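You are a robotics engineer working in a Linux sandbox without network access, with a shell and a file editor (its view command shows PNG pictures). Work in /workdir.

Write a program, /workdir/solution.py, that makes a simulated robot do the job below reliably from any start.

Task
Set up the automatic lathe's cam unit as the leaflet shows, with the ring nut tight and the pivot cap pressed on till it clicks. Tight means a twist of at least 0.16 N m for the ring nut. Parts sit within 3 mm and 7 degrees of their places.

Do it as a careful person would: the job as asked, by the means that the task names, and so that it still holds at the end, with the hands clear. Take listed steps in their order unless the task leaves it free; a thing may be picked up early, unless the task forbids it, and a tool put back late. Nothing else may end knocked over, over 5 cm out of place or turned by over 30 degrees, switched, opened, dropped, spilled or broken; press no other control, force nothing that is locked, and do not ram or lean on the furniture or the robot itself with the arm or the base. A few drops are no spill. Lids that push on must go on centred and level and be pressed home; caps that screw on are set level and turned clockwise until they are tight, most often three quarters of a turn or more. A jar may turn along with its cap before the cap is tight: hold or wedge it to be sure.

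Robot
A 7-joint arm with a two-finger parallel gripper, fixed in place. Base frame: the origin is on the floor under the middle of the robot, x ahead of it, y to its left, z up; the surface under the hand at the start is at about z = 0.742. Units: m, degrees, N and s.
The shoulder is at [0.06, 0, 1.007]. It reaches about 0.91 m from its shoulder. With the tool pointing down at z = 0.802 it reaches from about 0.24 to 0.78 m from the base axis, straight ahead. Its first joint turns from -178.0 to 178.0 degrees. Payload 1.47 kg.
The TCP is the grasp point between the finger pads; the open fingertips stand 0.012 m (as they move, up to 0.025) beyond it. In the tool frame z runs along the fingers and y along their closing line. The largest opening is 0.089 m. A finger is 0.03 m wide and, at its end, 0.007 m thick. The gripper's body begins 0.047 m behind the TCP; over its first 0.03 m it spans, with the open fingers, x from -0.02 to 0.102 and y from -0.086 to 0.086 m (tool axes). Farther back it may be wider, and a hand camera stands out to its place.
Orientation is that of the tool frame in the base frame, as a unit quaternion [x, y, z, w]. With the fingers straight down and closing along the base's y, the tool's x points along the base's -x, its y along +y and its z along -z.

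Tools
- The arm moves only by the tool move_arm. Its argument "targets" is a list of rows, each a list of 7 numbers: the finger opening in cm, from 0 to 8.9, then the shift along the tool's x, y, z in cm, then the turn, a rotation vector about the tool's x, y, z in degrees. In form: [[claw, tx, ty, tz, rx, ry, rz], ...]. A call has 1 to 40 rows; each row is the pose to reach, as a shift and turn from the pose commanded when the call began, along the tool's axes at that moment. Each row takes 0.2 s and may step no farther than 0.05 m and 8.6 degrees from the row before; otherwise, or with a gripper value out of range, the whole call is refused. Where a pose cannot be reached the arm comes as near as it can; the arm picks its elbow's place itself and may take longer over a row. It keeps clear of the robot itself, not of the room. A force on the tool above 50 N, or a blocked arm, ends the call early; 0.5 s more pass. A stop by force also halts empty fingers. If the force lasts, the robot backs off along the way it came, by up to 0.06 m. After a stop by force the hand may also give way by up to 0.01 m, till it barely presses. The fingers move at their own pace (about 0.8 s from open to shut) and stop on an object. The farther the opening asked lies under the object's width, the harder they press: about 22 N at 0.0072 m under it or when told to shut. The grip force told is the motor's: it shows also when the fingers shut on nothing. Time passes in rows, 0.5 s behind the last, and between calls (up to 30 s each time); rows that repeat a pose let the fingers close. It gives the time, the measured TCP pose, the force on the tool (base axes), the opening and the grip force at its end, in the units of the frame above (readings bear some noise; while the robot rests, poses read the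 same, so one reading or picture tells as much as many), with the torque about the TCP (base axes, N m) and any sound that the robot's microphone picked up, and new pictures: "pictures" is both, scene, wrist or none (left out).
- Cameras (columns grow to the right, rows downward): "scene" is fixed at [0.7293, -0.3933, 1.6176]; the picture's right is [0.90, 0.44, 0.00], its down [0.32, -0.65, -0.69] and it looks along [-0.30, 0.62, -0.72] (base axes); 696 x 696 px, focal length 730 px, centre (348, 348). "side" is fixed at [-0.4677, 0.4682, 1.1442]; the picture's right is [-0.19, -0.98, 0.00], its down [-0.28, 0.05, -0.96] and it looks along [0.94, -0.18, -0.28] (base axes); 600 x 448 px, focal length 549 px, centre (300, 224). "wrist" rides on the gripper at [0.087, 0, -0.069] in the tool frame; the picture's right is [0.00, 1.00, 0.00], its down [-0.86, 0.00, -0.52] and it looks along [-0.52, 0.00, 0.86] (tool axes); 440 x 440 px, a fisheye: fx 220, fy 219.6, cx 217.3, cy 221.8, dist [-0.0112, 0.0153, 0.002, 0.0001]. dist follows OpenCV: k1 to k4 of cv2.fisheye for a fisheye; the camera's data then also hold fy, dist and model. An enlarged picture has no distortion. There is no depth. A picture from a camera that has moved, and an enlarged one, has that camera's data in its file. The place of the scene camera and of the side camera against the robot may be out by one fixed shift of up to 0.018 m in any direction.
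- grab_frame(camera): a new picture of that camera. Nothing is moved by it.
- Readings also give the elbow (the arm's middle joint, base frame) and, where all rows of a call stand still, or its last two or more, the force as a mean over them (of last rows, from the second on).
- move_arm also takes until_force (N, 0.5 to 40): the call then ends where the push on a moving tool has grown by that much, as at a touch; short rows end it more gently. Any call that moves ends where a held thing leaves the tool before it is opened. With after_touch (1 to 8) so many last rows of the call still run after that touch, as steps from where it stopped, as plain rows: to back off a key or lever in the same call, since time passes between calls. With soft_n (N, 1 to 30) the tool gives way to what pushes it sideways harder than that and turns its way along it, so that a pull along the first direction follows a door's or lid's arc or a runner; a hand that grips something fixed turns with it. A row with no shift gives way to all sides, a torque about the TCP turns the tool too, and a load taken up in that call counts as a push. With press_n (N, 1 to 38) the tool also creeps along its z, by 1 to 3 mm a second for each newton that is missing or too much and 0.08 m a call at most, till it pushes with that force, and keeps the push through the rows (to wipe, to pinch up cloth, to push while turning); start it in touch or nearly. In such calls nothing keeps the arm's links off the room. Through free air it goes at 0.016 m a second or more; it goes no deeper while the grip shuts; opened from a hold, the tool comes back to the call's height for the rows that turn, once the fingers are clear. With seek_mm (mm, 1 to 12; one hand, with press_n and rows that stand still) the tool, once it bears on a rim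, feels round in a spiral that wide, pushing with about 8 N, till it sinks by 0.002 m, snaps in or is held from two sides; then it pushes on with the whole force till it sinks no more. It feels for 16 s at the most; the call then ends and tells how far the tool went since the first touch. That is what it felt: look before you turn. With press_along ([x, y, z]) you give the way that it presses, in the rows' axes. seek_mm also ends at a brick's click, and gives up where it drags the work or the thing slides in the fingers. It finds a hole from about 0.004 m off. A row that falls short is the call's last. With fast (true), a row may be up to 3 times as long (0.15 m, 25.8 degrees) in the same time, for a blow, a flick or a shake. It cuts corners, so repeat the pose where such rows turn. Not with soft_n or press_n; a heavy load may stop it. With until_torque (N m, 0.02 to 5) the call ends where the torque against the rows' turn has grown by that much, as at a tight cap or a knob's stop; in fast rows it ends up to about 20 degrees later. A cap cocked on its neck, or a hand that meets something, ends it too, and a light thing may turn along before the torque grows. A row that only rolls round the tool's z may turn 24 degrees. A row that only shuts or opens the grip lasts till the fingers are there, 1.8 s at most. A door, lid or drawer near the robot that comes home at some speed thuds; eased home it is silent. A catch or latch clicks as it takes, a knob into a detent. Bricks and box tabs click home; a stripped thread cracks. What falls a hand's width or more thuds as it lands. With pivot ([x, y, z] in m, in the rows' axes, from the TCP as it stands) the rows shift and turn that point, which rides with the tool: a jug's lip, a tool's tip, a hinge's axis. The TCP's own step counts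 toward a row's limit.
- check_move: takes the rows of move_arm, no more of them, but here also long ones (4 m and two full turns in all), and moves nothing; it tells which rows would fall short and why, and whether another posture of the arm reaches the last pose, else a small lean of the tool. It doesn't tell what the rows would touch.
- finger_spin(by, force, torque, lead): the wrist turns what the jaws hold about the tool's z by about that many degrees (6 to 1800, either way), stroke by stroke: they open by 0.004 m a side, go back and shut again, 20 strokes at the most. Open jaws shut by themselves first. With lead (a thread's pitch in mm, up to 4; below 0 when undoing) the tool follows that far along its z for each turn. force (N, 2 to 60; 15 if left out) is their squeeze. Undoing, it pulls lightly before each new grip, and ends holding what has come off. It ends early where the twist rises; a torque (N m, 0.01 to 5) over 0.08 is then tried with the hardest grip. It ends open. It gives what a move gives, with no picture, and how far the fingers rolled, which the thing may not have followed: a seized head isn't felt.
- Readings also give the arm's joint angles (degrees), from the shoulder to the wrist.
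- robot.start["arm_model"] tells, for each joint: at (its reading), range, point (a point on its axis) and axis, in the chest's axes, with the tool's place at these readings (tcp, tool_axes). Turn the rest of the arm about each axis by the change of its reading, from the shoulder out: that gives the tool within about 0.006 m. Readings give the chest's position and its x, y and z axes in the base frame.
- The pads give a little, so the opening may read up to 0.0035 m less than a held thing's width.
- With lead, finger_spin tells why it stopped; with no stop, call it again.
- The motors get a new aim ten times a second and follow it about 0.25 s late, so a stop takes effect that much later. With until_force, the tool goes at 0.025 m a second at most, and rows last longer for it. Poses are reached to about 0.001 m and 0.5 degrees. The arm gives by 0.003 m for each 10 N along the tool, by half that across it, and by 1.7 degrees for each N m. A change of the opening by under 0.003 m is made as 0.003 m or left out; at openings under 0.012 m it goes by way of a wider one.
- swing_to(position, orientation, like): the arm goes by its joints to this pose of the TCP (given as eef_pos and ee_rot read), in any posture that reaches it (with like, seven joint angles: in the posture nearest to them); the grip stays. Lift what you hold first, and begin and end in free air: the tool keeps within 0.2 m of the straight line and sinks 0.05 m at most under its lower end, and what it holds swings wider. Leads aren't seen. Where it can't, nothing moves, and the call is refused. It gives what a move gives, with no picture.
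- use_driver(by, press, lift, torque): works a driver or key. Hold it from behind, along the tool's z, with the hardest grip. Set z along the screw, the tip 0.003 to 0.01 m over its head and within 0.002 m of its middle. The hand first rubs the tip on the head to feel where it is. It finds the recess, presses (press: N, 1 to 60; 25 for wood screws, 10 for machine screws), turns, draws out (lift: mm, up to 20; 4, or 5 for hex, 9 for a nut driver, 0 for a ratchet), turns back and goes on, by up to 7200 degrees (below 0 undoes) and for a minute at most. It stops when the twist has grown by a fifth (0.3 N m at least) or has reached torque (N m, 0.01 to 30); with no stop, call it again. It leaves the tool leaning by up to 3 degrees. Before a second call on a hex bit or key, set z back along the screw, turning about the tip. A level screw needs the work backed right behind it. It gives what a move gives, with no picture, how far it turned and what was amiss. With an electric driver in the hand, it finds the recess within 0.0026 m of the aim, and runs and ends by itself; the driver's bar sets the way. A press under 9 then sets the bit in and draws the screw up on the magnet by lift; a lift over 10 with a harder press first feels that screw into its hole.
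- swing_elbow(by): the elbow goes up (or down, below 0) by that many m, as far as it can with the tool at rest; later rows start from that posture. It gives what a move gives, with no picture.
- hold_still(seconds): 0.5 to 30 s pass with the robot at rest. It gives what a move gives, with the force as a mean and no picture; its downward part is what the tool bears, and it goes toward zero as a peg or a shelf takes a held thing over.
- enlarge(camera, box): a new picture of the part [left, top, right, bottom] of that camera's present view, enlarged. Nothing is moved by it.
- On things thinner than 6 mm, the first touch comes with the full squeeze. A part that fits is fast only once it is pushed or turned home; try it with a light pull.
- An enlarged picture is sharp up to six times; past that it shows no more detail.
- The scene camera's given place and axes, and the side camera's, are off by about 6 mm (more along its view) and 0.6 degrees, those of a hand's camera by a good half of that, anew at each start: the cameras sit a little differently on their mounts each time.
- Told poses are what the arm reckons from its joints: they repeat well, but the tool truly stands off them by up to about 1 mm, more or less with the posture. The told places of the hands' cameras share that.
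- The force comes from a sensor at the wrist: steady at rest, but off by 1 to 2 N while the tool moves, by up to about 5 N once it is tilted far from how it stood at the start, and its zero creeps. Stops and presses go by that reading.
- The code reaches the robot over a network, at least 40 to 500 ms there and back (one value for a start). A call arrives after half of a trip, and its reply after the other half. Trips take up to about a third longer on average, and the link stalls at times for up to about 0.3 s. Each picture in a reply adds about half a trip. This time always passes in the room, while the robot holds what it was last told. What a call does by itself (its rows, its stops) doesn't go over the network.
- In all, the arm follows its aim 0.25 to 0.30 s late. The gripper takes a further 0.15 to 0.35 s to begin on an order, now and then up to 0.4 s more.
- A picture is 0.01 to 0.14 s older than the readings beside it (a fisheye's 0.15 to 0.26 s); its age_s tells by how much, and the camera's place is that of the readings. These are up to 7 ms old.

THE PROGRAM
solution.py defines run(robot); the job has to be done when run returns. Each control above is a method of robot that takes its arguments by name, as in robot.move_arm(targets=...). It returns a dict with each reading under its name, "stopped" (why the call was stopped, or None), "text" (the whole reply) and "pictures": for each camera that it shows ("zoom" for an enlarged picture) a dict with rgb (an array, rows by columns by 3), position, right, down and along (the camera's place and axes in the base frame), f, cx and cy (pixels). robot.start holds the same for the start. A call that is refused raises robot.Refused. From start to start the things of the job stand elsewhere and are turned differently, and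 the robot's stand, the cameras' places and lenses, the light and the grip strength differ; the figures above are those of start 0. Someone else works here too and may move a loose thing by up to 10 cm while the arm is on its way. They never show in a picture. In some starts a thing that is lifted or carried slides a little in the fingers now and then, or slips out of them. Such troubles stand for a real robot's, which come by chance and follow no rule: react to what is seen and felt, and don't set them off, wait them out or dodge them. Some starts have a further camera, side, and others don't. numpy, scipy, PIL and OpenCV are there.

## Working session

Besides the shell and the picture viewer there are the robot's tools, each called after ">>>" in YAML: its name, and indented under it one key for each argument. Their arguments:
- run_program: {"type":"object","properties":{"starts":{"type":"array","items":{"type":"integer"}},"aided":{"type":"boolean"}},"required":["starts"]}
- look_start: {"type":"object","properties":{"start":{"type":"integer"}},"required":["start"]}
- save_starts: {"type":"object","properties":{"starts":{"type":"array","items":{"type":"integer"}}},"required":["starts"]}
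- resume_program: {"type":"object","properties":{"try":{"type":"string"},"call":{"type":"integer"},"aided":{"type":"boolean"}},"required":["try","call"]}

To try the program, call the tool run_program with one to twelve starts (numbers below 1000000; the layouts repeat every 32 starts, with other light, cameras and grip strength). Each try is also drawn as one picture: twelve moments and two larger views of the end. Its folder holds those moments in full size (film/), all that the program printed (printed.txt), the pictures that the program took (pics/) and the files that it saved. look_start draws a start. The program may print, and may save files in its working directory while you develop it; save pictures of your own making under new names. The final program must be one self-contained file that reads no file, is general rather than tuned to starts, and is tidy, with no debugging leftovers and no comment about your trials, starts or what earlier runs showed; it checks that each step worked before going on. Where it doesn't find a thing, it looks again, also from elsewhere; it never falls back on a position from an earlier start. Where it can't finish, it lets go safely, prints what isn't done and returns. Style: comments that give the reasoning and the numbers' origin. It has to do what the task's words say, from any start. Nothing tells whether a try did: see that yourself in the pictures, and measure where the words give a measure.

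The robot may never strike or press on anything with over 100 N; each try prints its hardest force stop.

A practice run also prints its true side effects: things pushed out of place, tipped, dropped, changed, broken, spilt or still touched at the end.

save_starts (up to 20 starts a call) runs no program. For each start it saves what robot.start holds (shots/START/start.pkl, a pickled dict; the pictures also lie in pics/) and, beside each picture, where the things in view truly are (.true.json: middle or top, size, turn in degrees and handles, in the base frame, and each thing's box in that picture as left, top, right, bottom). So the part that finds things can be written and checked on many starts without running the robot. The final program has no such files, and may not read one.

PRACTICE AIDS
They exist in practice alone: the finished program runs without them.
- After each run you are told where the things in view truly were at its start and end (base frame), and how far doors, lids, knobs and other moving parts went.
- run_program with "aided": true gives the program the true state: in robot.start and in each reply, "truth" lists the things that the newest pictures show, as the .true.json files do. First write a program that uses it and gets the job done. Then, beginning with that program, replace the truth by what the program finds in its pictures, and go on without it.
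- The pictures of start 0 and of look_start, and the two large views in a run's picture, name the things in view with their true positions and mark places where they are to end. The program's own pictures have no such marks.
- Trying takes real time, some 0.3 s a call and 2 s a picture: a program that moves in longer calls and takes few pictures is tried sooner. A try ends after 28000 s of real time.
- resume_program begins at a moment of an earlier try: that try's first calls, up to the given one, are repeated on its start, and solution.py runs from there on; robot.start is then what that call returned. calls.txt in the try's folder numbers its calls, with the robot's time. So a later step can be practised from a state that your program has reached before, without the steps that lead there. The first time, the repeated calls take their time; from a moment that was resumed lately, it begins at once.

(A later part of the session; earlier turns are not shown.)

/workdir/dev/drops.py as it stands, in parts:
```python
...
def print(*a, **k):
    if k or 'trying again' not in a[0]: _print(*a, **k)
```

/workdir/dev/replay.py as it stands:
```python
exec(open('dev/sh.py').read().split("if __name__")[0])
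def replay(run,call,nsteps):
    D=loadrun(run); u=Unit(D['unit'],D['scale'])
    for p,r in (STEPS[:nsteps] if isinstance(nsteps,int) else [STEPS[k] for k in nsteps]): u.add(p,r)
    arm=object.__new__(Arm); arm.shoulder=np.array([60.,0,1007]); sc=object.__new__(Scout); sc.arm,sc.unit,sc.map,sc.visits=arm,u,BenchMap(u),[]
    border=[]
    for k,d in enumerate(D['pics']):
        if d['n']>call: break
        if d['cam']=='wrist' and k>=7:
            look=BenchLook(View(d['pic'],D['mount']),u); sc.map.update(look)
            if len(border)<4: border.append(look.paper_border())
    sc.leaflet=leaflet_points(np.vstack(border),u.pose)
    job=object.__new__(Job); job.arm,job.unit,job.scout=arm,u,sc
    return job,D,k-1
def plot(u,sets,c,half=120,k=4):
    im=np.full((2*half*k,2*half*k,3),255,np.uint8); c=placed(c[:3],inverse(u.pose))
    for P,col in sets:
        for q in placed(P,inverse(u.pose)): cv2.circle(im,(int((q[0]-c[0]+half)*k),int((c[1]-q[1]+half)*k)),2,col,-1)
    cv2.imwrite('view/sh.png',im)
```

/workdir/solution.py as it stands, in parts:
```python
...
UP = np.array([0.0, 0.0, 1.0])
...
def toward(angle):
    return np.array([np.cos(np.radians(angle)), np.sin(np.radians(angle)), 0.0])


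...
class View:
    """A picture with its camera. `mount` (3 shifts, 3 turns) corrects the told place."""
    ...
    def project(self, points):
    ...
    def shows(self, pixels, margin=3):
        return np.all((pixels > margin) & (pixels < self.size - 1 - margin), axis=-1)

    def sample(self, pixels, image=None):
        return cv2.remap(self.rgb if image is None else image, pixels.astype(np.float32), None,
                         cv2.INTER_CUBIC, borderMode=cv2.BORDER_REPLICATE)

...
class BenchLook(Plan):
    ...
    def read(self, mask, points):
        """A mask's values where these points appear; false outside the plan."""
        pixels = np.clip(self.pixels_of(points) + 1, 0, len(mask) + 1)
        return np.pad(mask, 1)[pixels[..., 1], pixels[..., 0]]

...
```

View /workdir/runs/029_start21/film.png

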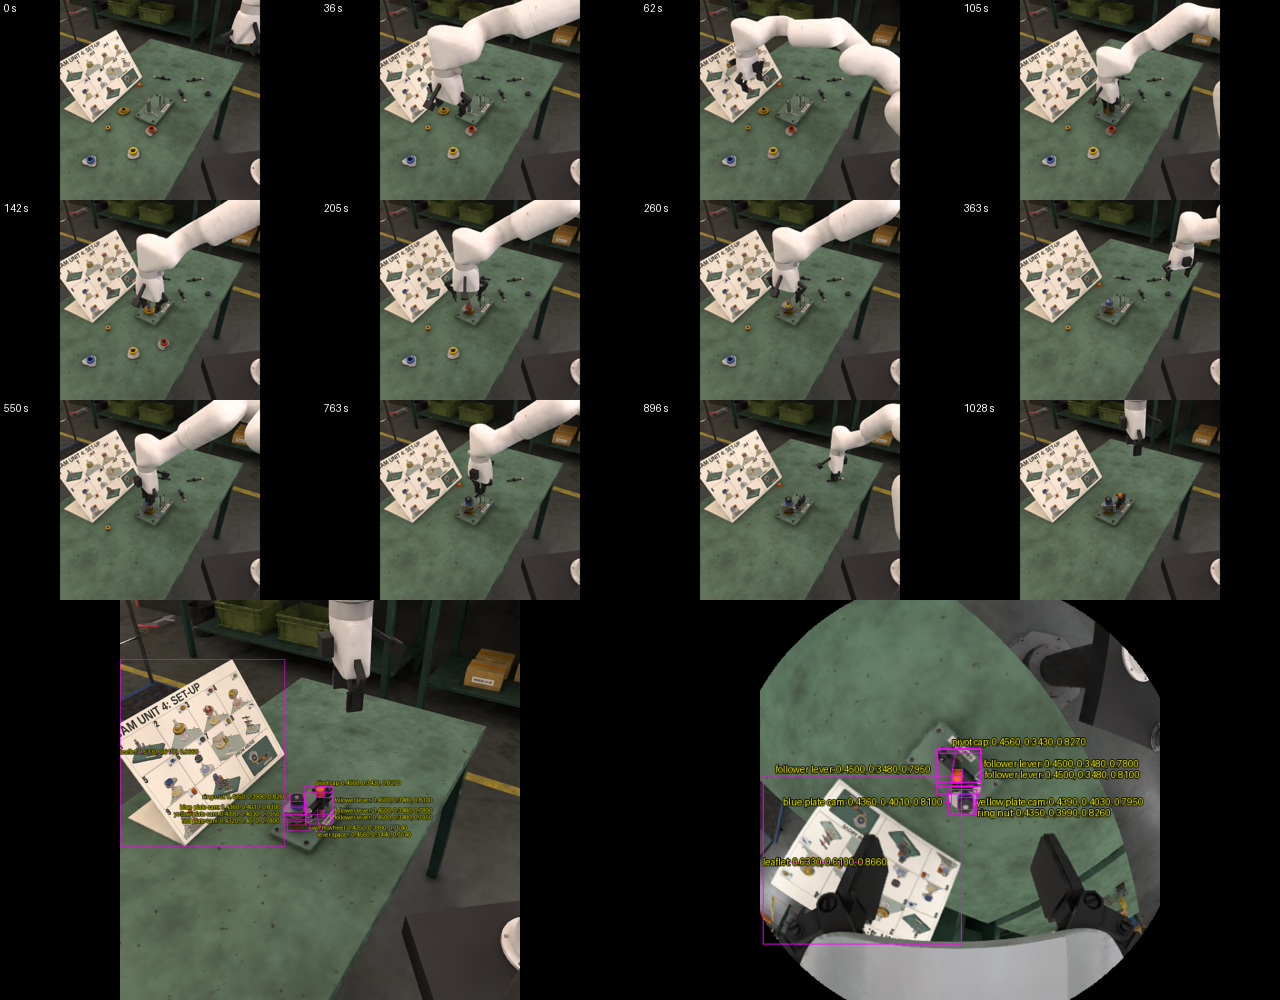

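```bash
cd /workdir && ls runs/029_start21 runs/029_start21/film && tail -75 solution.py && head -5 runs/029_start21/calls.txt | cut -c1-400; grep -n -i "finger_spin" runs/029_start21/calls.txt | cut -c1-500; grep -n -i "heard\|snap\|thud" runs/029_start*/calls.txt | cut -c1-300 | head -40
```

```text
runs/029_start21:
calls.txt
film
film.png
pics
printed.txt
solution.py

runs/029_start21/film:
00_0s.png
01_36s.png
02_62s.png
03_105s.png
04_142s.png
05_205s.png
06_260s.png
07_363s.png
08_550s.png
09_763s.png
10_896s.png
11_1028s.png
        arm = self.arm
        top = arm.with_wrist_at(hand_at(seat[:3] + CAP.height * self.unit.scale * UP, 0, 0),
                                arm.wrist_angle(arm.aim))
        arm.grip(arm.gap + 8)
        arm.move(at_height(top, max(top[2] + 10, arm.aim[2])), step=15)
        arm.grip(0)
        arm.move(moved(top, 10 * UP), step=15)
        arm.move(moved(top, 3 * UP), step=3, until_force=6)
        zero, force = arm.rest(), np.zeros(3)
        # A step adds 3.5 N; push fits take up to 35. The arm gives sideways under the
        # push, by 0.2 mm for each newton that it then feels there.
        while not arm.has_heard("snap"):
            if force[2] > 42 or arm.aim[2] < top[2] - 40 or arm.pose[2] < top[2] - 6:
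                raise Retry("it doesn't click")
            force = arm.push(np.array([*0.2 * force[:2], -2])) - zero
        arm.move(moved(top, 8 * UP), step=5)

    def attempt(self, part, rod, seen, loose_parts):
        """One go at seating a part and making it fast; `seen` is its pose if it is on the rod
        already. False if it has only been put better for the next go."""
        arm, seat = self.arm, self.unit.seat(rod)
        # This puts the elbow up again and starts the aim afresh.
        arm.swing(arm.drawn_in(make_pose(arm.aim[:3] + 10 * UP, arm.aim[3])))
        # The nut rests 12 over its seat before it is turned, the cap 2 before it is pressed.
        slack = 13.5 if part is NUT else 4.0 if part is CAP else SEAT_TOLERANCE
        if seen is None:
            if not self.put_on(part, rod, loose_parts):
                return False
        elif not sits(part, seen, seat, slack):
            # It has caught on the way down: take it off again.
            self.grab_part(part, seen, self.scout.fixed_points(rod))
            self.put_aside(rod)
            return False
        if part is NUT:
            self.tighten(seat, seen)
        if part is CAP:
            self.press_cap(seat)
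        self.let_go()
        return True

    def do_step(self, part, rod, loose_parts):
        """Go at a part till it is seen to sit."""
        arm, scout = self.arm, self.scout
        scout.visits, arm.heard, seen = [], [], None
        for _ in range(ATTEMPTS):
            self.at_rod = seen is not None
            try:
                done = self.attempt(part, rod, seen, loose_parts)
            except Retry as why:
                print(f"{part.name}: {why}; trying again")
                done = False
                if self.load is not None and arm.holds():
                    self.lower_load()
                self.let_go()
                scout.look_around()
            seen = scout.pose_on_rod(part, rod) if self.at_rod else None
            if done and sits(part, seen, self.unit.seat(rod), SEAT_TOLERANCE):
                self.unit.add(part, rod)
                return
        raise Failure(f"the {part.name} won't go on")


def run(robot):
    arm, steps = Arm(robot), list(STEPS)
    try:
        job = Job(arm, measure_unit(arm, View(robot.start["pictures"]["scene"])))
        while steps:
            job.do_step(*steps[0], [part for part, _ in steps])
            steps.pop(0)
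        arm.to_height(arm.start_pose[2])
    except (Failure, Retry) as why:
        # Each attempt ends with the hand empty and over all that stands on the bench.
        print(f"Stopped, as {why}. Not fitted: {', '.join(part.name for part, _ in steps)}.")
    else:
        print("All ten parts are seated, the ring nut is tight and the pivot cap has clicked.")
1 3.5 s swing_to
2 4.8 s hold_still
3 5.0 s grab_frame
4 6.6 s hold_still
5 6.9 s enlarge
220:220 442.3 s finger_spin
222:222 495.9 s finger_spin
224:224 549.5 s finger_spin
226:226 586.6 s finger_spin
```

>>> run_program:
  starts: [26,27,28,29,30,31]
  aided: false

```text
start 26: the program ran to its end; ended at 869 s after 413 calls; force stops 0; side effects: none; picture: runs/030_start26/film.png
truly, at the start (base frame, m): worm wheel middle [0.205, 0.464, 0.74], turned -43.0 degrees; red plate cam middle [0.298, 0.524, 0.739], turned -143.0 degrees; yellow plate cam middle [0.12, 0.705, 0.739], turned 134.0 degrees; blue plate cam middle [0.301, 0.639, 0.739], turned 106.0 degrees; lever spacer middle [0.644, 0.417, 0.74], turned 67.0 degrees; follower lever middle [0.404, 0.357, 0.739], turned 120.0 degrees; follower lever middle [0.448, 0.22, 0.739], turned 144.0 degrees; follower lever middle [0.562, 0.253, 0.739], turned -139.0 degrees; ring nut middle [0.235, 0.384, 0.739], turned -180.0 degrees; pivot cap middle [0.459, 0.087, 0.74], turned -121.0 degrees
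truly, at the end (base frame, m): worm wheel middle [0.413, 0.49, 0.758], turned -51.0 degrees; red plate cam middle [0.412, 0.498, 0.774], turned -51.0 degrees; yellow plate cam middle [0.418, 0.493, 0.789], turned -50.0 degrees; blue plate cam middle [0.414, 0.491, 0.804], turned -50.0 degrees; lever spacer middle [0.422, 0.431, 0.758], turned -25.0 degrees; follower lever middle [0.418, 0.437, 0.774], turned -51.0 degrees; follower lever middle [0.418, 0.437, 0.789], turned -51.0 degrees; follower lever middle [0.417, 0.437, 0.804], turned -51.0 degrees; ring nut middle [0.413, 0.489, 0.82], turned 56.0 degrees; pivot cap middle [0.422, 0.431, 0.821], turned -83.0 degrees; leaflet middle [0.684, 0.606, 0.873], turned -50.0 degrees
All ten parts are seated, the ring nut is tight and the pivot cap has clicked.

start 27: the program ran to its end; ended at 766 s after 364 calls; force stops 0; side effects: none; picture: runs/030_start27/film.png
truly, at the start (base frame, m): worm wheel middle [0.458, 0.516, 0.747], turned -153.0 degrees; red plate cam middle [0.386, 0.566, 0.746], turned -47.0 degrees; yellow plate cam middle [0.288, 0.559, 0.746], turned -140.0 degrees; blue plate cam middle [0.288, 0.425, 0.746], turned 41.0 degrees; lever spacer middle [0.572, 0.112, 0.747], turned 44.0 degrees; follower lever middle [0.429, 0.23, 0.746], turned -77.0 degrees; follower lever middle [0.66, 0.351, 0.746], turned 150.0 degrees; follower lever middle [0.637, 0.175, 0.746], turned 163.0 degrees; ring nut middle [0.397, 0.326, 0.746], turned 175.0 degrees; pivot cap middle [0.707, 0.236, 0.748], turned 170.0 degrees
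truly, at the end (base frame, m): worm wheel middle [0.475, 0.385, 0.767], turned -49.0 degrees; red plate cam middle [0.473, 0.394, 0.784], turned -49.0 degrees; yellow plate cam middle [0.48, 0.389, 0.799], turned -49.0 degrees; blue plate cam middle [0.476, 0.387, 0.815], turned -49.0 degrees; lever spacer middle [0.486, 0.324, 0.767], turned -18.0 degrees; follower lever middle [0.481, 0.331, 0.784], turned -49.0 degrees; follower lever middle [0.48, 0.33, 0.815], turned -49.0 degrees; follower lever middle [0.481, 0.33, 0.799], turned -49.0 degrees; ring nut middle [0.475, 0.385, 0.831], turned 146.0 degrees; pivot cap middle [0.486, 0.324, 0.833], turned -172.0 degrees; leaflet middle [0.676, 0.588, 0.878], turned -47.0 degrees
worm wheel: it is no longer where it was; trying again
All ten parts are seated, the ring nut is tight and the pivot cap has clicked.

start 28: the program ran to its end; ended at 798 s after 377 calls; force stops 0; side effects: none; picture: runs/030_start28/film.png
truly, at the start (base frame, m): worm wheel middle [0.241, 0.493, 0.746], turned 120.0 degrees; red plate cam middle [0.393, 0.185, 0.745], turned -170.0 degrees; yellow plate cam middle [0.155, 0.397, 0.745], turned -155.0 degrees; blue plate cam middle [0.129, 0.586, 0.745], turned -79.0 degrees; lever spacer middle [0.265, 0.319, 0.746], turned 75.0 degrees; follower lever middle [0.62, 0.178, 0.745], turned 125.0 degrees; follower lever middle [0.525, 0.445, 0.745], turned -178.0 degrees; follower lever middle [0.494, 0.272, 0.745], turned 86.0 degrees; ring nut middle [0.336, 0.367, 0.745], turned 94.0 degrees; pivot cap middle [0.358, 0.298, 0.746], turned -31.0 degrees
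truly, at the end (base frame, m): worm wheel middle [0.369, 0.461, 0.764], turned -42.0 degrees; red plate cam middle [0.366, 0.469, 0.78], turned -42.0 degrees; yellow plate cam middle [0.373, 0.465, 0.795], turned -43.0 degrees; blue plate cam middle [0.369, 0.463, 0.81], turned -42.0 degrees; lever spacer middle [0.385, 0.406, 0.764], turned -36.0 degrees; follower lever middle [0.38, 0.411, 0.81], turned -42.0 degrees; follower lever middle [0.38, 0.41, 0.795], turned -42.0 degrees; follower lever middle [0.38, 0.411, 0.78], turned -42.0 degrees; ring nut middle [0.369, 0.461, 0.825], turned -97.0 degrees; pivot cap middle [0.386, 0.406, 0.827], turned -22.0 degrees; leaflet middle [0.564, 0.668, 0.861], turned -44.0 degrees
All ten parts are seated, the ring nut is tight and the pivot cap has clicked.

start 29: the program ran to its end; ended at 810 s after 411 calls; force stops 0; side effects: none; picture: runs/030_start29/film.png
truly, at the start (base frame, m): worm wheel middle [0.37, 0.384, 0.756], turned 158.0 degrees; red plate cam middle [0.294, 0.444, 0.755], turned -137.0 degrees; yellow plate cam middle [0.125, 0.492, 0.755], turned -154.0 degrees; blue plate cam middle [0.164, 0.6, 0.755], turned -92.0 degrees; lever spacer middle [0.21, 0.55, 0.756], turned -147.0 degrees; follower lever middle [0.575, 0.467, 0.755], turned -48.0 degrees; follower lever middle [0.454, 0.255, 0.755], turned 162.0 degrees; follower lever middle [0.529, 0.371, 0.755], turned 39.0 degrees; ring nut middle [0.282, 0.65, 0.755], turned -78.0 degrees; pivot cap middle [0.439, 0.597, 0.756], turned 37.0 degrees
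truly, at the end (base frame, m): worm wheel middle [0.353, 0.55, 0.775], turned -41.0 degrees; red plate cam middle [0.35, 0.558, 0.791], turned -41.0 degrees; yellow plate cam middle [0.357, 0.555, 0.806], turned -41.0 degrees; blue plate cam middle [0.354, 0.552, 0.822], turned -41.0 degrees; lever spacer middle [0.371, 0.494, 0.775], turned 101.0 degrees; follower lever middle [0.366, 0.498, 0.806], turned -41.0 degrees; follower lever middle [0.366, 0.498, 0.822], turned -41.0 degrees; follower lever middle [0.366, 0.499, 0.791], turned -41.0 degrees; ring nut middle [0.353, 0.55, 0.837], turned -147.0 degrees; pivot cap middle [0.371, 0.493, 0.839], turned -4.0 degrees; leaflet middle [0.579, 0.702, 0.886], turned -34.0 degrees
worm wheel: it is not in the fingers; trying again
follower lever: it is not in the fingers; trying again
All ten parts are seated, the ring nut is tight and the pivot cap has clicked.

start 30: the program ran to its end; ended at 1056 s after 479 calls; force stops 0; side effects: none; picture: runs/030_start30/film.png
truly, at the start (base frame, m): worm wheel middle [0.303, 0.51, 0.746], turned 51.0 degrees; red plate cam middle [0.173, 0.747, 0.745], turned -45.0 degrees; yellow plate cam middle [0.22, 0.579, 0.745], turned -41.0 degrees; blue plate cam middle [0.485, 0.574, 0.745], turned 72.0 degrees; lever spacer middle [0.57, 0.272, 0.746], turned -171.0 degrees; follower lever middle [0.39, 0.325, 0.745], turned -81.0 degrees; follower lever middle [0.638, 0.173, 0.745], turned 54.0 degrees; follower lever middle [0.519, 0.335, 0.745], turned 116.0 degrees; ring nut middle [0.428, 0.416, 0.745], turned -175.0 degrees; pivot cap middle [0.431, 0.243, 0.746], turned 117.0 degrees
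truly, at the end (base frame, m): worm wheel middle [0.508, 0.485, 0.765], turned -52.0 degrees; red plate cam middle [0.507, 0.493, 0.78], turned -52.0 degrees; yellow plate cam middle [0.513, 0.489, 0.795], turned -52.0 degrees; blue plate cam middle [0.509, 0.487, 0.81], turned -52.0 degrees; lever spacer middle [0.515, 0.427, 0.765], turned 120.0 degrees; follower lever middle [0.51, 0.433, 0.795], turned -52.0 degrees; follower lever middle [0.511, 0.433, 0.81], turned -52.0 degrees; follower lever middle [0.511, 0.433, 0.78], turned -52.0 degrees; ring nut middle [0.508, 0.485, 0.825], turned 67.0 degrees; pivot cap middle [0.515, 0.427, 0.827], turned 116.0 degrees; leaflet middle [0.636, 0.714, 0.864], turned -36.0 degrees
red cam: it is not in the fingers; trying again
follower lever: it is not in the fingers; trying again
All ten parts are seated, the ring nut is tight and the pivot cap has clicked.

start 31: the program ran to its end; ended at 811 s after 389 calls; force stops 0; side effects: none; picture: runs/030_start31/film.png
truly, at the start (base frame, m): worm wheel middle [0.383, 0.3, 0.741], turned 115.0 degrees; red plate cam middle [0.39, 0.589, 0.74], turned 115.0 degrees; yellow plate cam middle [0.223, 0.426, 0.74], turned -82.0 degrees; blue plate cam middle [0.194, 0.635, 0.74], turned 88.0 degrees; lever spacer middle [0.332, 0.495, 0.741], turned -40.0 degrees; follower lever middle [0.535, 0.158, 0.74], turned 146.0 degrees; follower lever middle [0.523, 0.292, 0.74], turned -81.0 degrees; follower lever middle [0.644, 0.41, 0.74], turned 178.0 degrees; ring nut middle [0.55, 0.572, 0.74], turned -130.0 degrees; pivot cap middle [0.696, 0.253, 0.741], turned 112.0 degrees
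truly, at the end (base frame, m): worm wheel middle [0.448, 0.521, 0.759], turned -48.0 degrees; red plate cam middle [0.446, 0.529, 0.775], turned -48.0 degrees; yellow plate cam middle [0.453, 0.525, 0.79], turned -49.0 degrees; blue plate cam middle [0.449, 0.523, 0.805], turned -49.0 degrees; lever spacer middle [0.458, 0.463, 0.759], turned -164.0 degrees; follower lever middle [0.453, 0.469, 0.805], turned -49.0 degrees; follower lever middle [0.453, 0.469, 0.775], turned -49.0 degrees; follower lever middle [0.453, 0.469, 0.79], turned -49.0 degrees; ring nut middle [0.448, 0.521, 0.821], turned 91.0 degrees; pivot cap middle [0.458, 0.463, 0.822], turned 141.0 degrees; leaflet middle [0.707, 0.639, 0.876], turned -44.0 degrees
All ten parts are seated, the ring nut is tight and the pivot cap has clicked.
```

```bash
cd /workdir && cat dev/leaf.py | head -60; ls runs/029_start21/pics | head -20; ls runs/029_start21/pics | tail -8; cat runs/029_start21/printed.txt
```

```text
exec(open('dev/replay.py').read())
for pat in sys.argv[1:]:
  for d in sorted(glob.glob('runs/'+pat)):
    D=loadrun(d[5:]); job,D,k=replay(d[5:],D['pics'][10]['n'],0)
    t=[t for p in D['pics'] for t in p['truth'] or [] if t['name']=='leaflet']
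    L=job.scout.leaflet
    if not len(L): print(d,'NONE'); continue
    c=1000*np.array(t[0]['centre']); q=placed(L,inverse(make_pose(c,t[0]['yaw']))); f=q[q[:,2]<q[:,2].min()+1]
    print(d[5:],'foot x',f[:,0].min().round(),f[:,0].max().round(),'y',f[:,1].min().round(),f[:,1].max().round(),'size',t[0]['size'],[(s.part.name[:3] if s.part else '?') for s in job.scout.map.sightings])
000_scene.json
000_scene.png
000_side.json
000_side.png
000_wrist.json
000_wrist.png
003_wrist.json
003_wrist.png
006_zoom.json
006_zoom.png
010_zoom.json
010_zoom.png
014_zoom.json
014_zoom.png
017_zoom.json
017_zoom.png
022_zoom.json
022_zoom.png
026_zoom.json
026_zoom.png
496_zoom.json
496_zoom.png
500_zoom.json
500_zoom.png
504_zoom.json
504_zoom.png
532_zoom.json
532_zoom.png
red cam: it is no longer where it was; trying again
blue cam: it is not in the fingers; trying again
lever spacer: it is not in the fingers; trying again
follower lever: it is not in the fingers; trying again
All ten parts are seated, the ring nut is tight and the pivot cap has clicked.
```

```bash
cd /workdir && mkdir -p view && cat > dev/final_check.py <<'EOF'
import glob, json, numpy as np, cv2
L={16:(.751,.553,.882,-47),17:(.706,.505,.875,-50),18:(.69,.563,.857,-32),19:(.574,.727,.878,-37),20:(.49,.724,.881,-34),21:(.633,.61,.866,-38),22:(1.009,.151,.872,-84),23:(.645,.61,.867,-49),24:(.756,.532,.875,-44),25:(.474,.746,.856,-44),26:(.684,.606,.873,-50),27:(.676,.588,.878,-47),28:(.564,.668,.861,-44),29:(.579,.702,.886,-34),30:(.636,.714,.864,-36),31:(.707,.639,.876,-44)}
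exec(open('solution.py').read())
def load(p):
    j=json.load(open(p[:-4]+'.json')); j['rgb']=cv2.imread(p)[...,::-1]; return View(j)
tiles=[];ends=[]
for s,(x,y,z,a) in L.items():
    d=glob.glob(f'runs/0[23][90]_start{s}')[0]
    c=1000*np.array([x,y,z]); side=toward(a); up=UP*np.cos(np.radians(35))+toward(a+90)*np.sin(np.radians(35))
    u,v=np.meshgrid(np.linspace(-215,215,480),np.linspace(165,-165,368))
    P=c+u[...,None]*side+v[...,None]*up
    best=None
    for p in [d+'/pics/000_scene.png']+sorted(glob.glob(d+'/pics/*_wrist.png'))[1:2]:
        V=load(p); px=V.project(P); sc=V.shows(px).mean()+(0.25 if 'scene' in p else 0)
        if best is None or sc>best[0]: best=(sc,V.sample(px)*V.shows(px)[...,None])
    im=np.ascontiguousarray(np.clip(best[1],0,255).astype(np.uint8)[...,::-1]); cv2.putText(im,str(s),(3,22),0,.8,(0,0,255),2); tiles.append(im)
    e=cv2.resize(cv2.imread(sorted(glob.glob(d+'/pics/*_zoom.png'))[-1]),(360,360)); cv2.putText(e,str(s),(3,22),0,.8,(0,0,255),2); ends.append(e)
cv2.imwrite('view/final_leaflets.png',np.vstack([np.hstack(tiles[i:i+4]) for i in range(0,16,4)]))
cv2.imwrite('view/final_ends.png',np.vstack([np.hstack(ends[i:i+4]) for i in range(0,16,4)]))
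EOF
python dev/final_check.py; cmp solution.py runs/030_start31/solution.py && cmp solution.py runs/029_start16/solution.py && echo same
```

```text
same
```

View /workdir/view/final_leaflets.png

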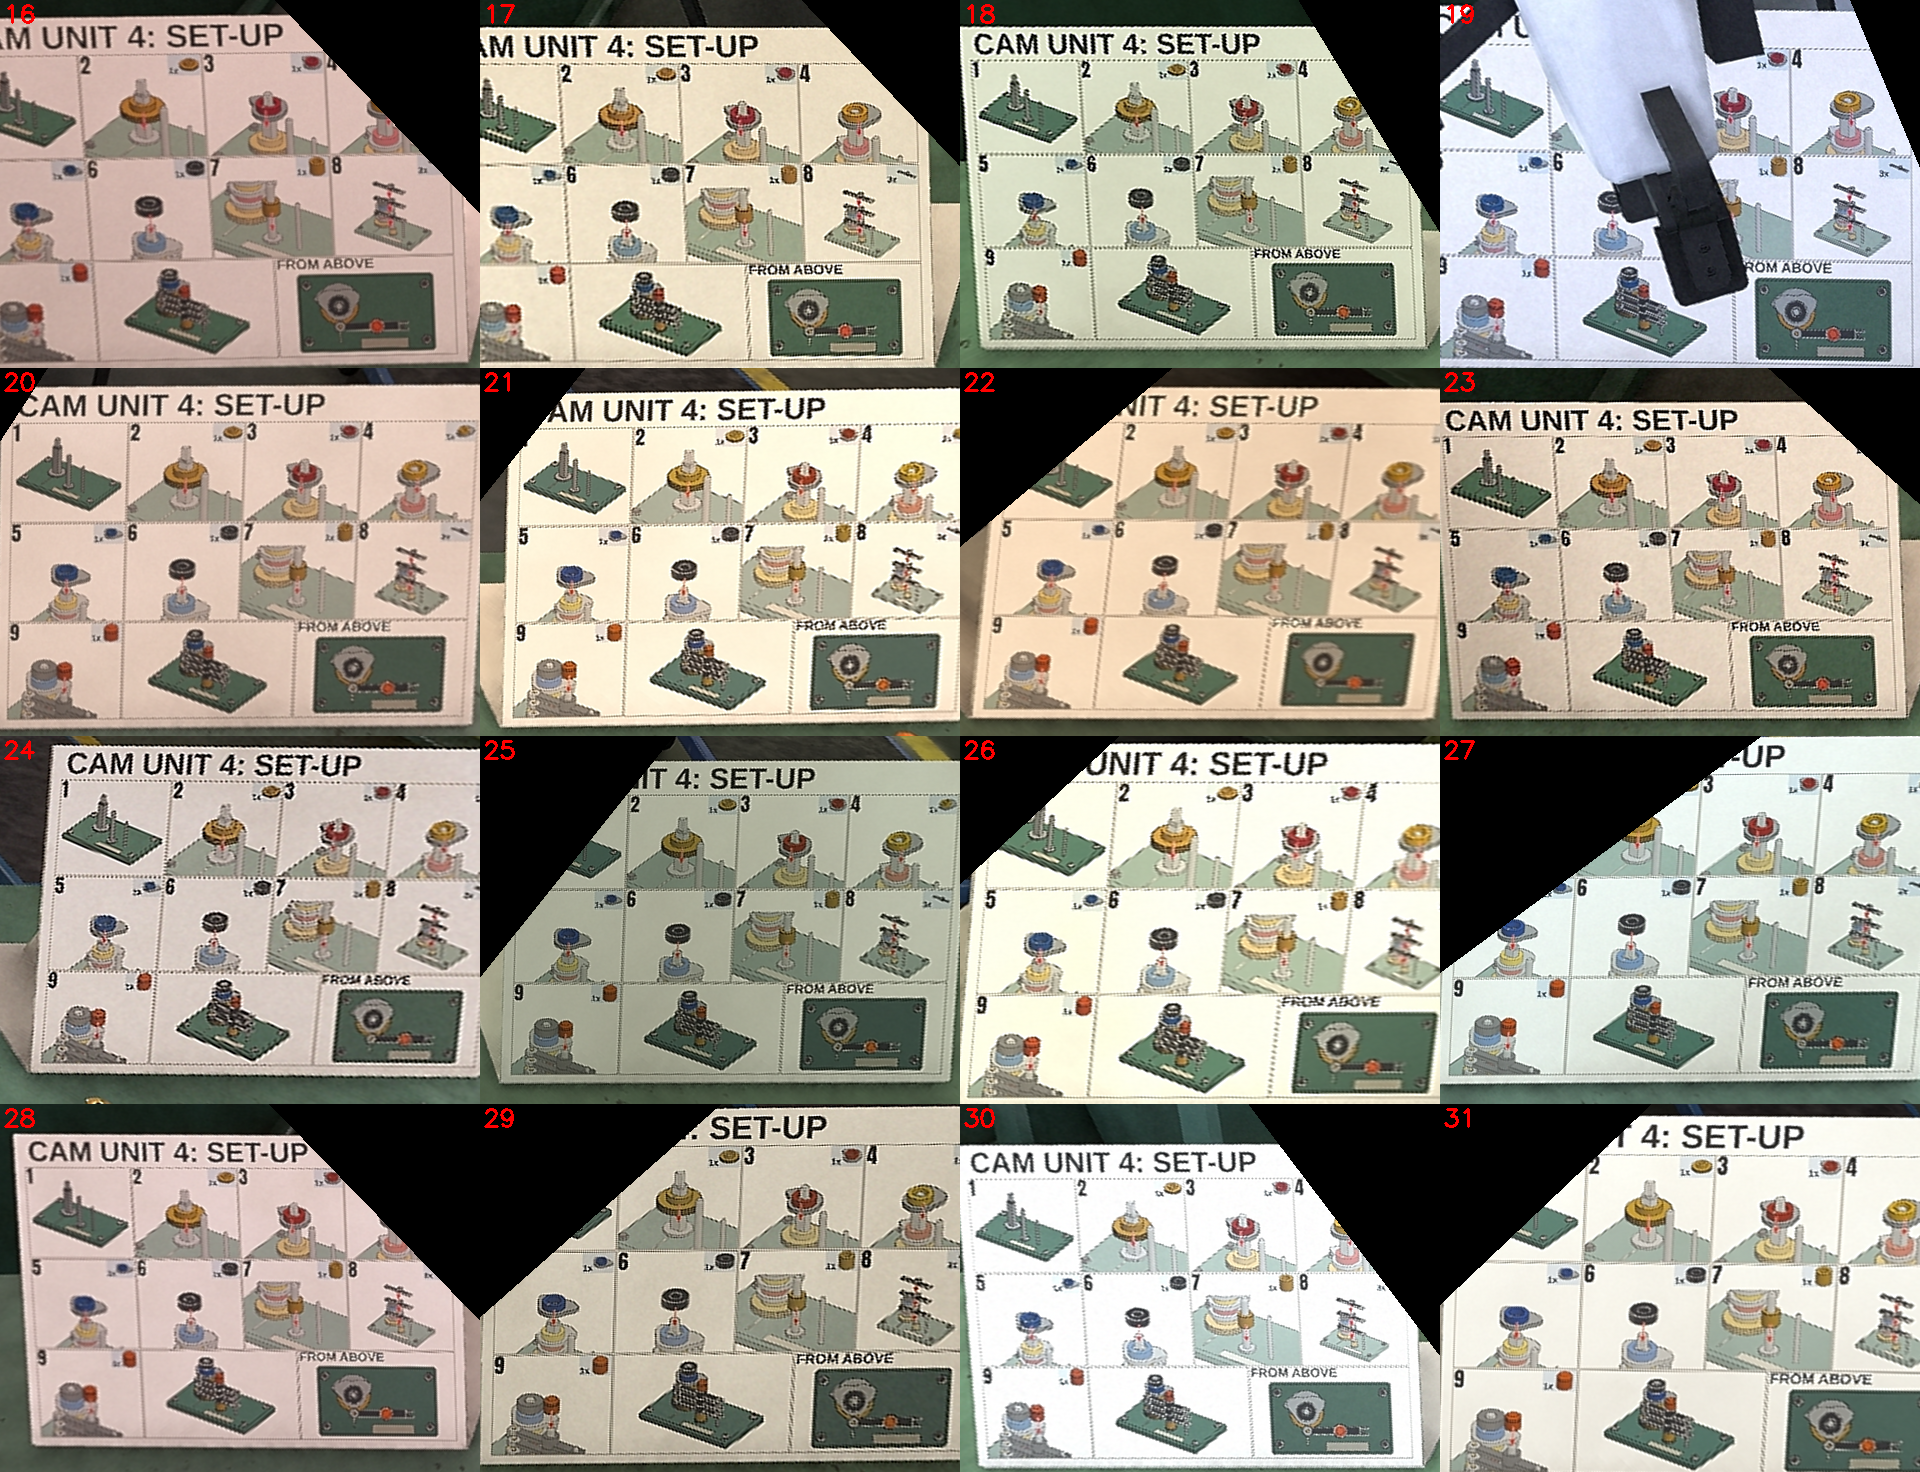

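View /workdir/view/final_ends.png

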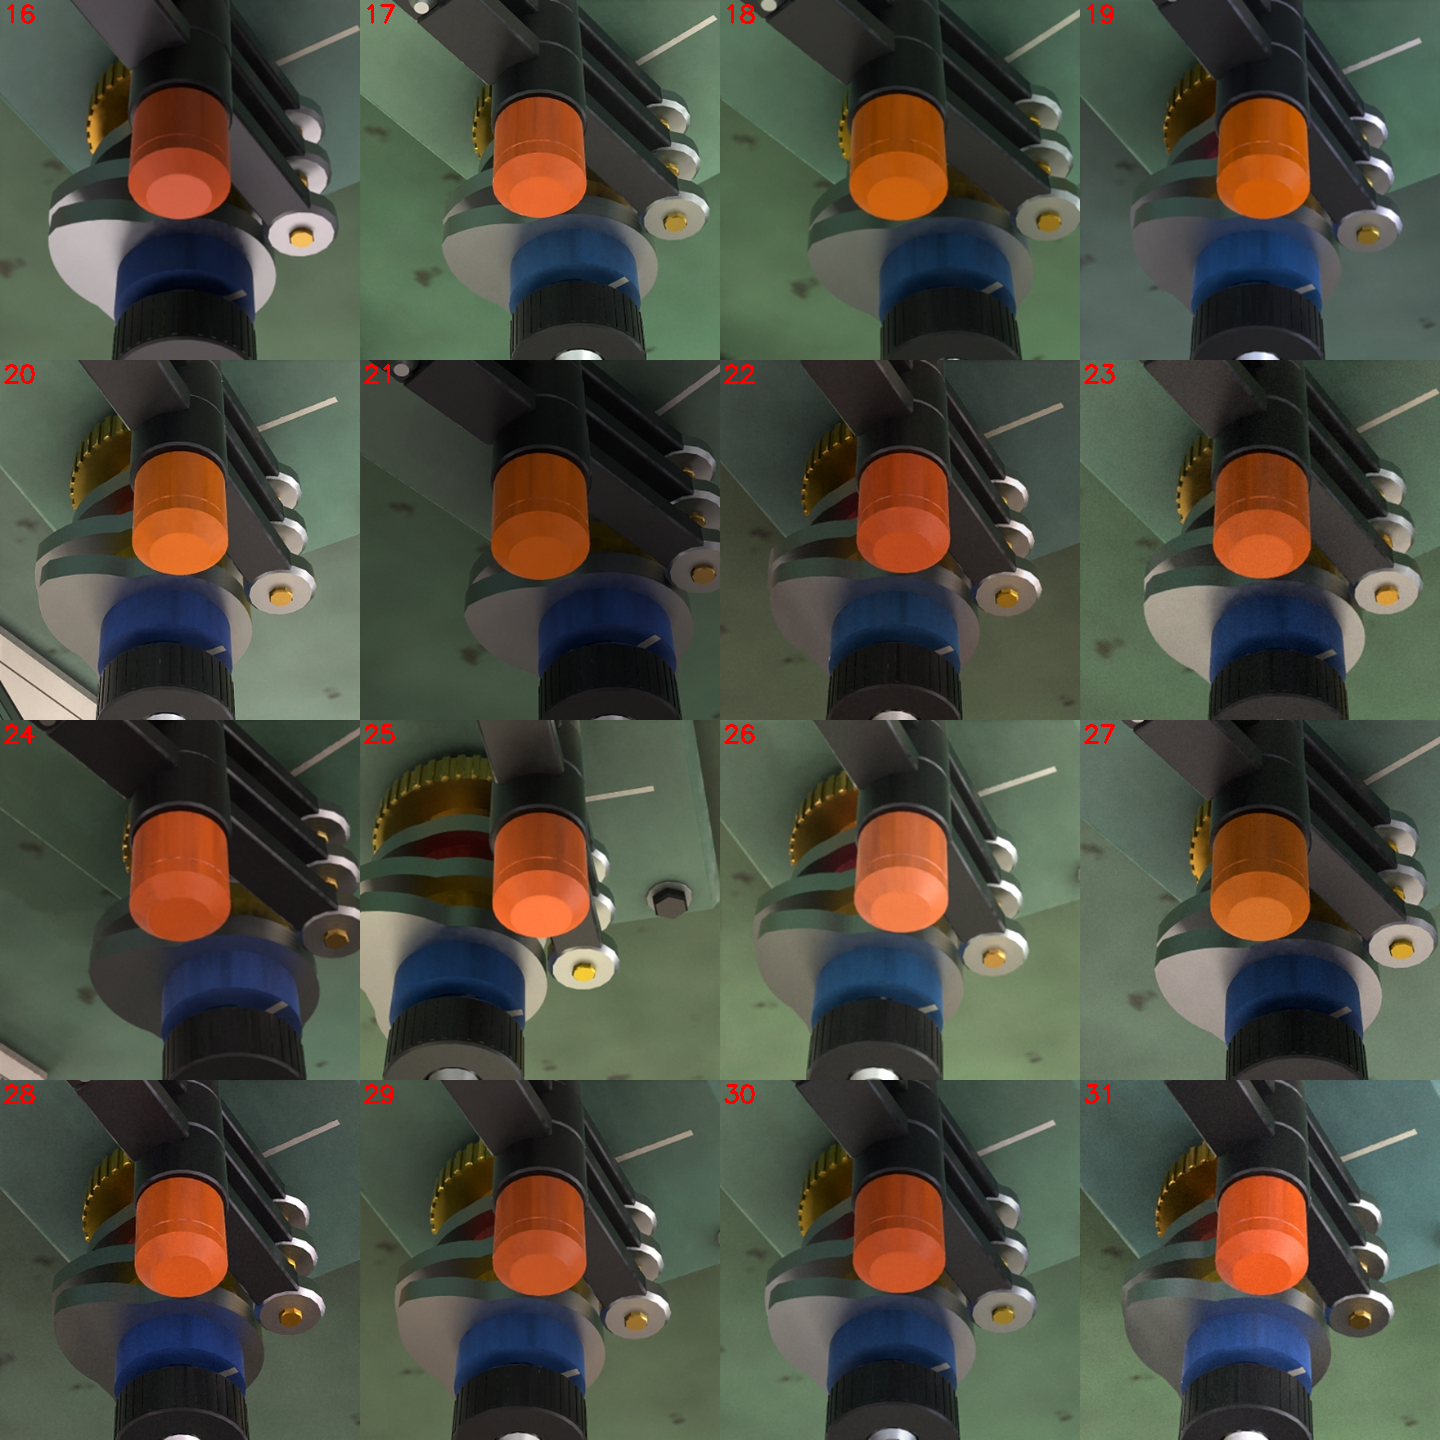

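View /workdir/runs/030_start30/film.png

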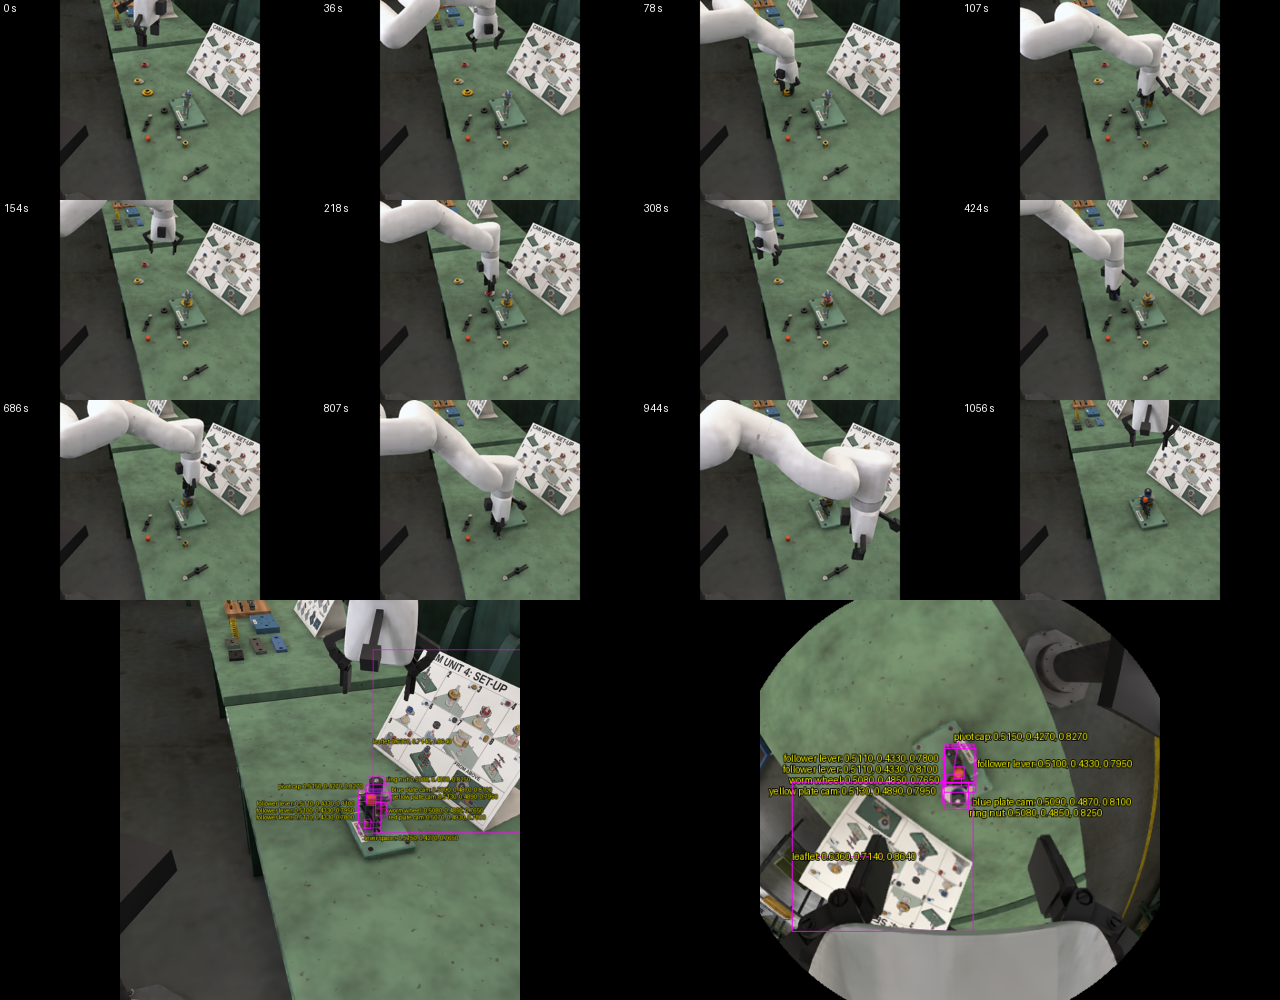

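```bash
cd /workdir && cat > dev/events.py <<'EOF'
import glob, numpy as np, cv2
tiles=[]
for s in (18,19,20,21,22,23,25,27,29,30):
    d=glob.glob(f'runs/0[23][90]_start{s}')[0]
    P=[p for p in sorted(glob.glob(d+'/pics/*.png')) if 'zoom' in p or 'wrist' in p]
    k=''.join('z' if 'zoom' in p else 'w' for p in P)
    import re
    for m in list(re.finditer(r'z(w{3,})(?=z)',k))[1:]:
        ims=[cv2.resize(cv2.imread(P[i]),(220,220)) for i in (m.start(),m.end())]
        im=np.hstack(ims); cv2.putText(im,f'{s}:{P[m.start()].split("/")[-1][:3]}',(3,18),0,.6,(0,0,255),2)
        tiles.append(cv2.copyMakeBorder(im,2,2,4,4,cv2.BORDER_CONSTANT,value=(255,255,255)))
    print(s,k)
while len(tiles)%4: tiles.append(0*tiles[0])
cv2.imwrite('view/final_events.png',np.vstack([np.hstack(tiles[i:i+4]) for i in range(0,len(tiles),4)]))
EOF
python dev/events.py
```

```text
18 wwzzzzzzwwwwwzzzzzwzzzzzwzzzzzwzzzzzwzzzzzwzzzzzwzzzzzwzzzwwwzzzzzwzwwzzzzzwzzzzz
19 wwzzzzzzwwwwwzwwzzzzzzwzzzzzwzzzzzwzwwzzzzzwzzzzzwzzzzzwzzzwwwzzzzzwzzzzzwzwwzzzzzwzwwzzzzz
20 wwzzzzzzwwwwwzzzzzwzzzzzwzzzzzzwzwwzzzzzwzzzzzwzzzzwwzzwzzzwwwzzzzzwzzzzzwzzzzzwzzzzz
21 wwzzzzzzwwwwwzzzzzwzzwwwzzzzzwzzzzzwzzzwwwzzzzzwzzzzzwzzzwwwzzzzzwzzzwwwzzzzzwzwwzzzzzwzzzzzwzwwzzzzz
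22 wwzzzzzzwwwwwzzzzzwzwwzzzzzwzwwzzzzzwzwwzzzzzwzzwwwzzzzzwzzzzzwzzzzzwzzzzzwzzzzzwzzzzz
23 wwzzzzzzwwwwwzzzzzwzwwzzzzzwzzwwwzzzzzwzzzzzwzzzzzwzzzzzwzzzzzwzzzzzwzzzzzwzzzzz
25 wwzzzzzzwwwwwzzzzzwzzzzzwzzzzzwzwwzzwwwzzzzzwzzzzzwzzzzzwzzzzzwzzzzzwzzzzzwzzzzz
27 wwzzzzzzwwwwwzzwwwzzzzzwzzzzzwzzzzzwzzzzzwzzzzzwzzzzzwzzzzzwzzzzzwzzzzzwzzzzz
29 wwzzzzzzwwwwwzzzzwwzzwwzzzzzwzzzzzwzzzzzwzzzzzwzzzzzwzzzzzwzzzzzwzzzwwwzzzzzwzwwzzzzz
30 wwzzzzzzwwwwwzzzzzwwwwwwwwzwwzzzwwwzzzzzwzzzzzwzwwzzzzzwzzzzzwzzzzzwzwwwzwwzzzzzwzzzzzwzzzzzwzzzzz
```

View /workdir/view/final_events.png

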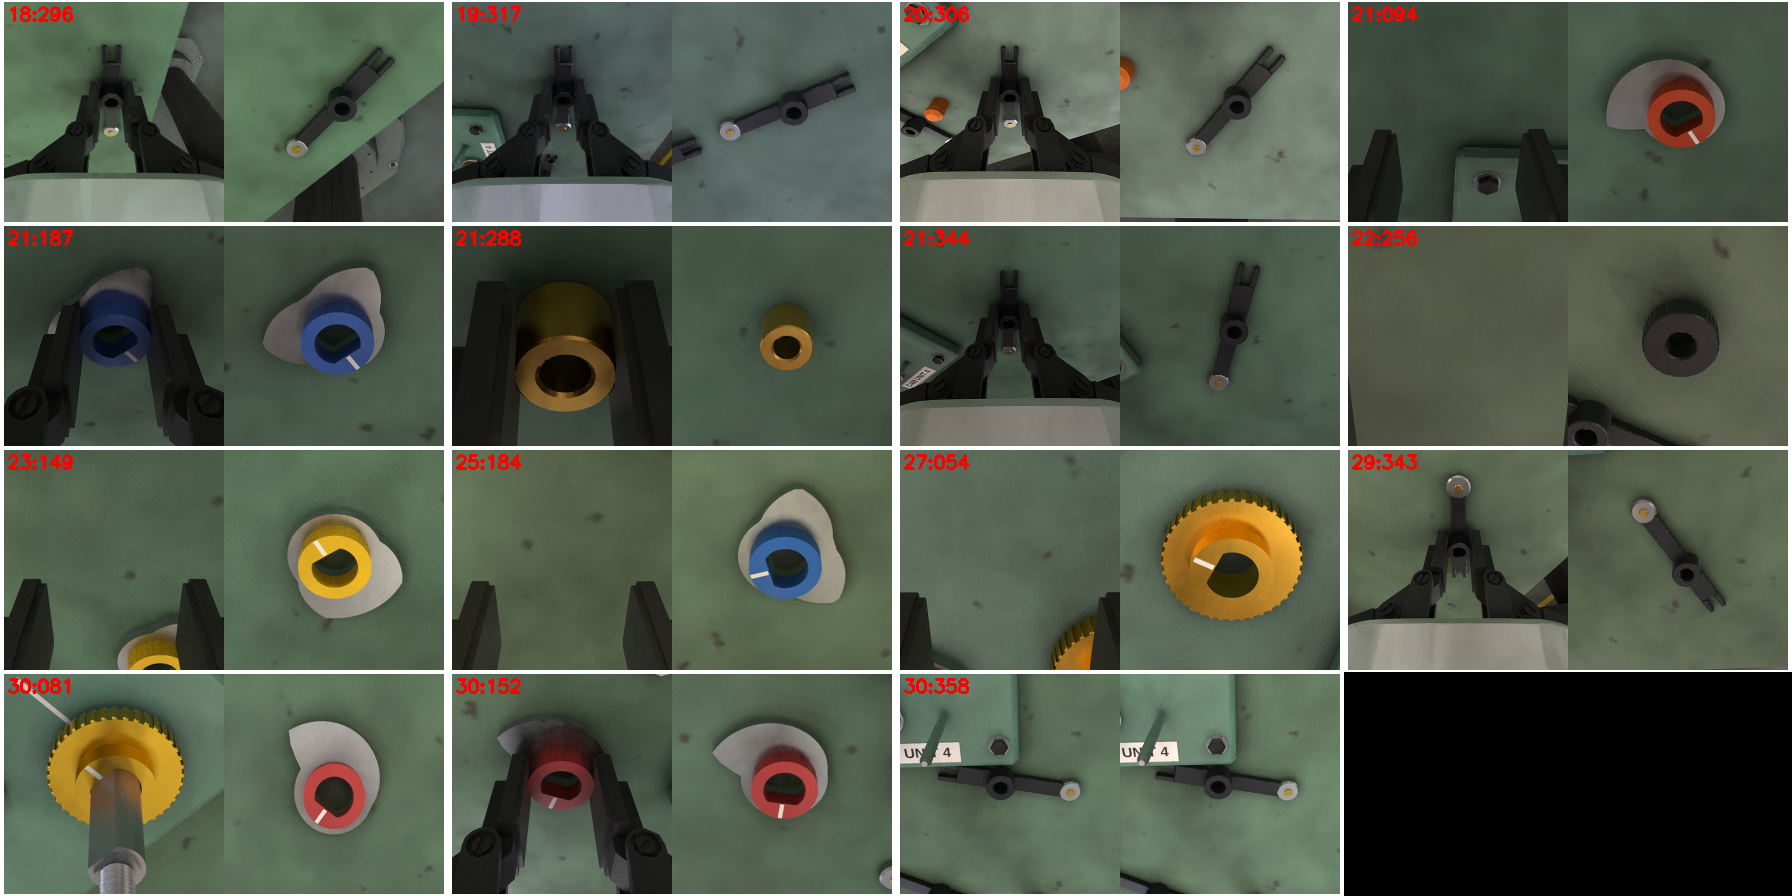

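```bash
cd /workdir && cat > dev/events2.py <<'EOF'
import glob, re, numpy as np, cv2
rows=[]
for s,pat in ((20,'zzzzwwzzwz'),(29,'zzzzwwzzwwz')):
    d=glob.glob(f'runs/0[23][90]_start{s}')[0]
    P=[p for p in sorted(glob.glob(d+'/pics/*.png')) if 'zoom' in p or 'wrist' in p]
    k=''.join('z' if 'zoom' in p else 'w' for p in P); i=k.index(pat)
    rows.append(np.hstack([cv2.resize(cv2.imread(P[j]),(300,300)) for j in (i+3,i+4,i+5,i+7,i+len(pat)-1)]))
cv2.imwrite('view/final_events2.png',np.vstack(rows))
d='runs/030_start30'
P=[p for p in sorted(glob.glob(d+'/pics/*.png')) if 'zoom' in p]
n=[i for i,p in enumerate(P) if '358' in p][0]
C=open(d+'/calls.txt').read().splitlines(); e=[i for i,c in enumerate(C) if 'enlarge' in c][n]
print('\n'.join(C[e:e+14]))
EOF
python dev/events2.py; grep -n "open(\|truth\|pickle\|imwrite\|TODO" solution.py | head
```

```text
311 760.3 s enlarge
312 763.9 s move_arm
313 766.1 s move_arm
314 768.9 s move_arm
315 770.7 s move_arm
316 772.4 s move_arm
317 775.2 s move_arm
318 777.4 s move_arm
319 779.6 s move_arm
320 780.8 s hold_still
321 781.1 s grab_frame
322 786.2 s move_arm
323 787.6 s move_arm
324 788.9 s hold_still
1438:    def carry_into_the_open(self, rod, wrist_angles, score=lambda hand: 1):
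1485:        self.carry_into_the_open(rod, wrist_angles, score)
1517:        if not self.carry_into_the_open(rod, (90, -90), score):
1622:        self.carry_into_the_open(rod, [arm.wrist_angle(compose(seat, inverse(first)))])
```

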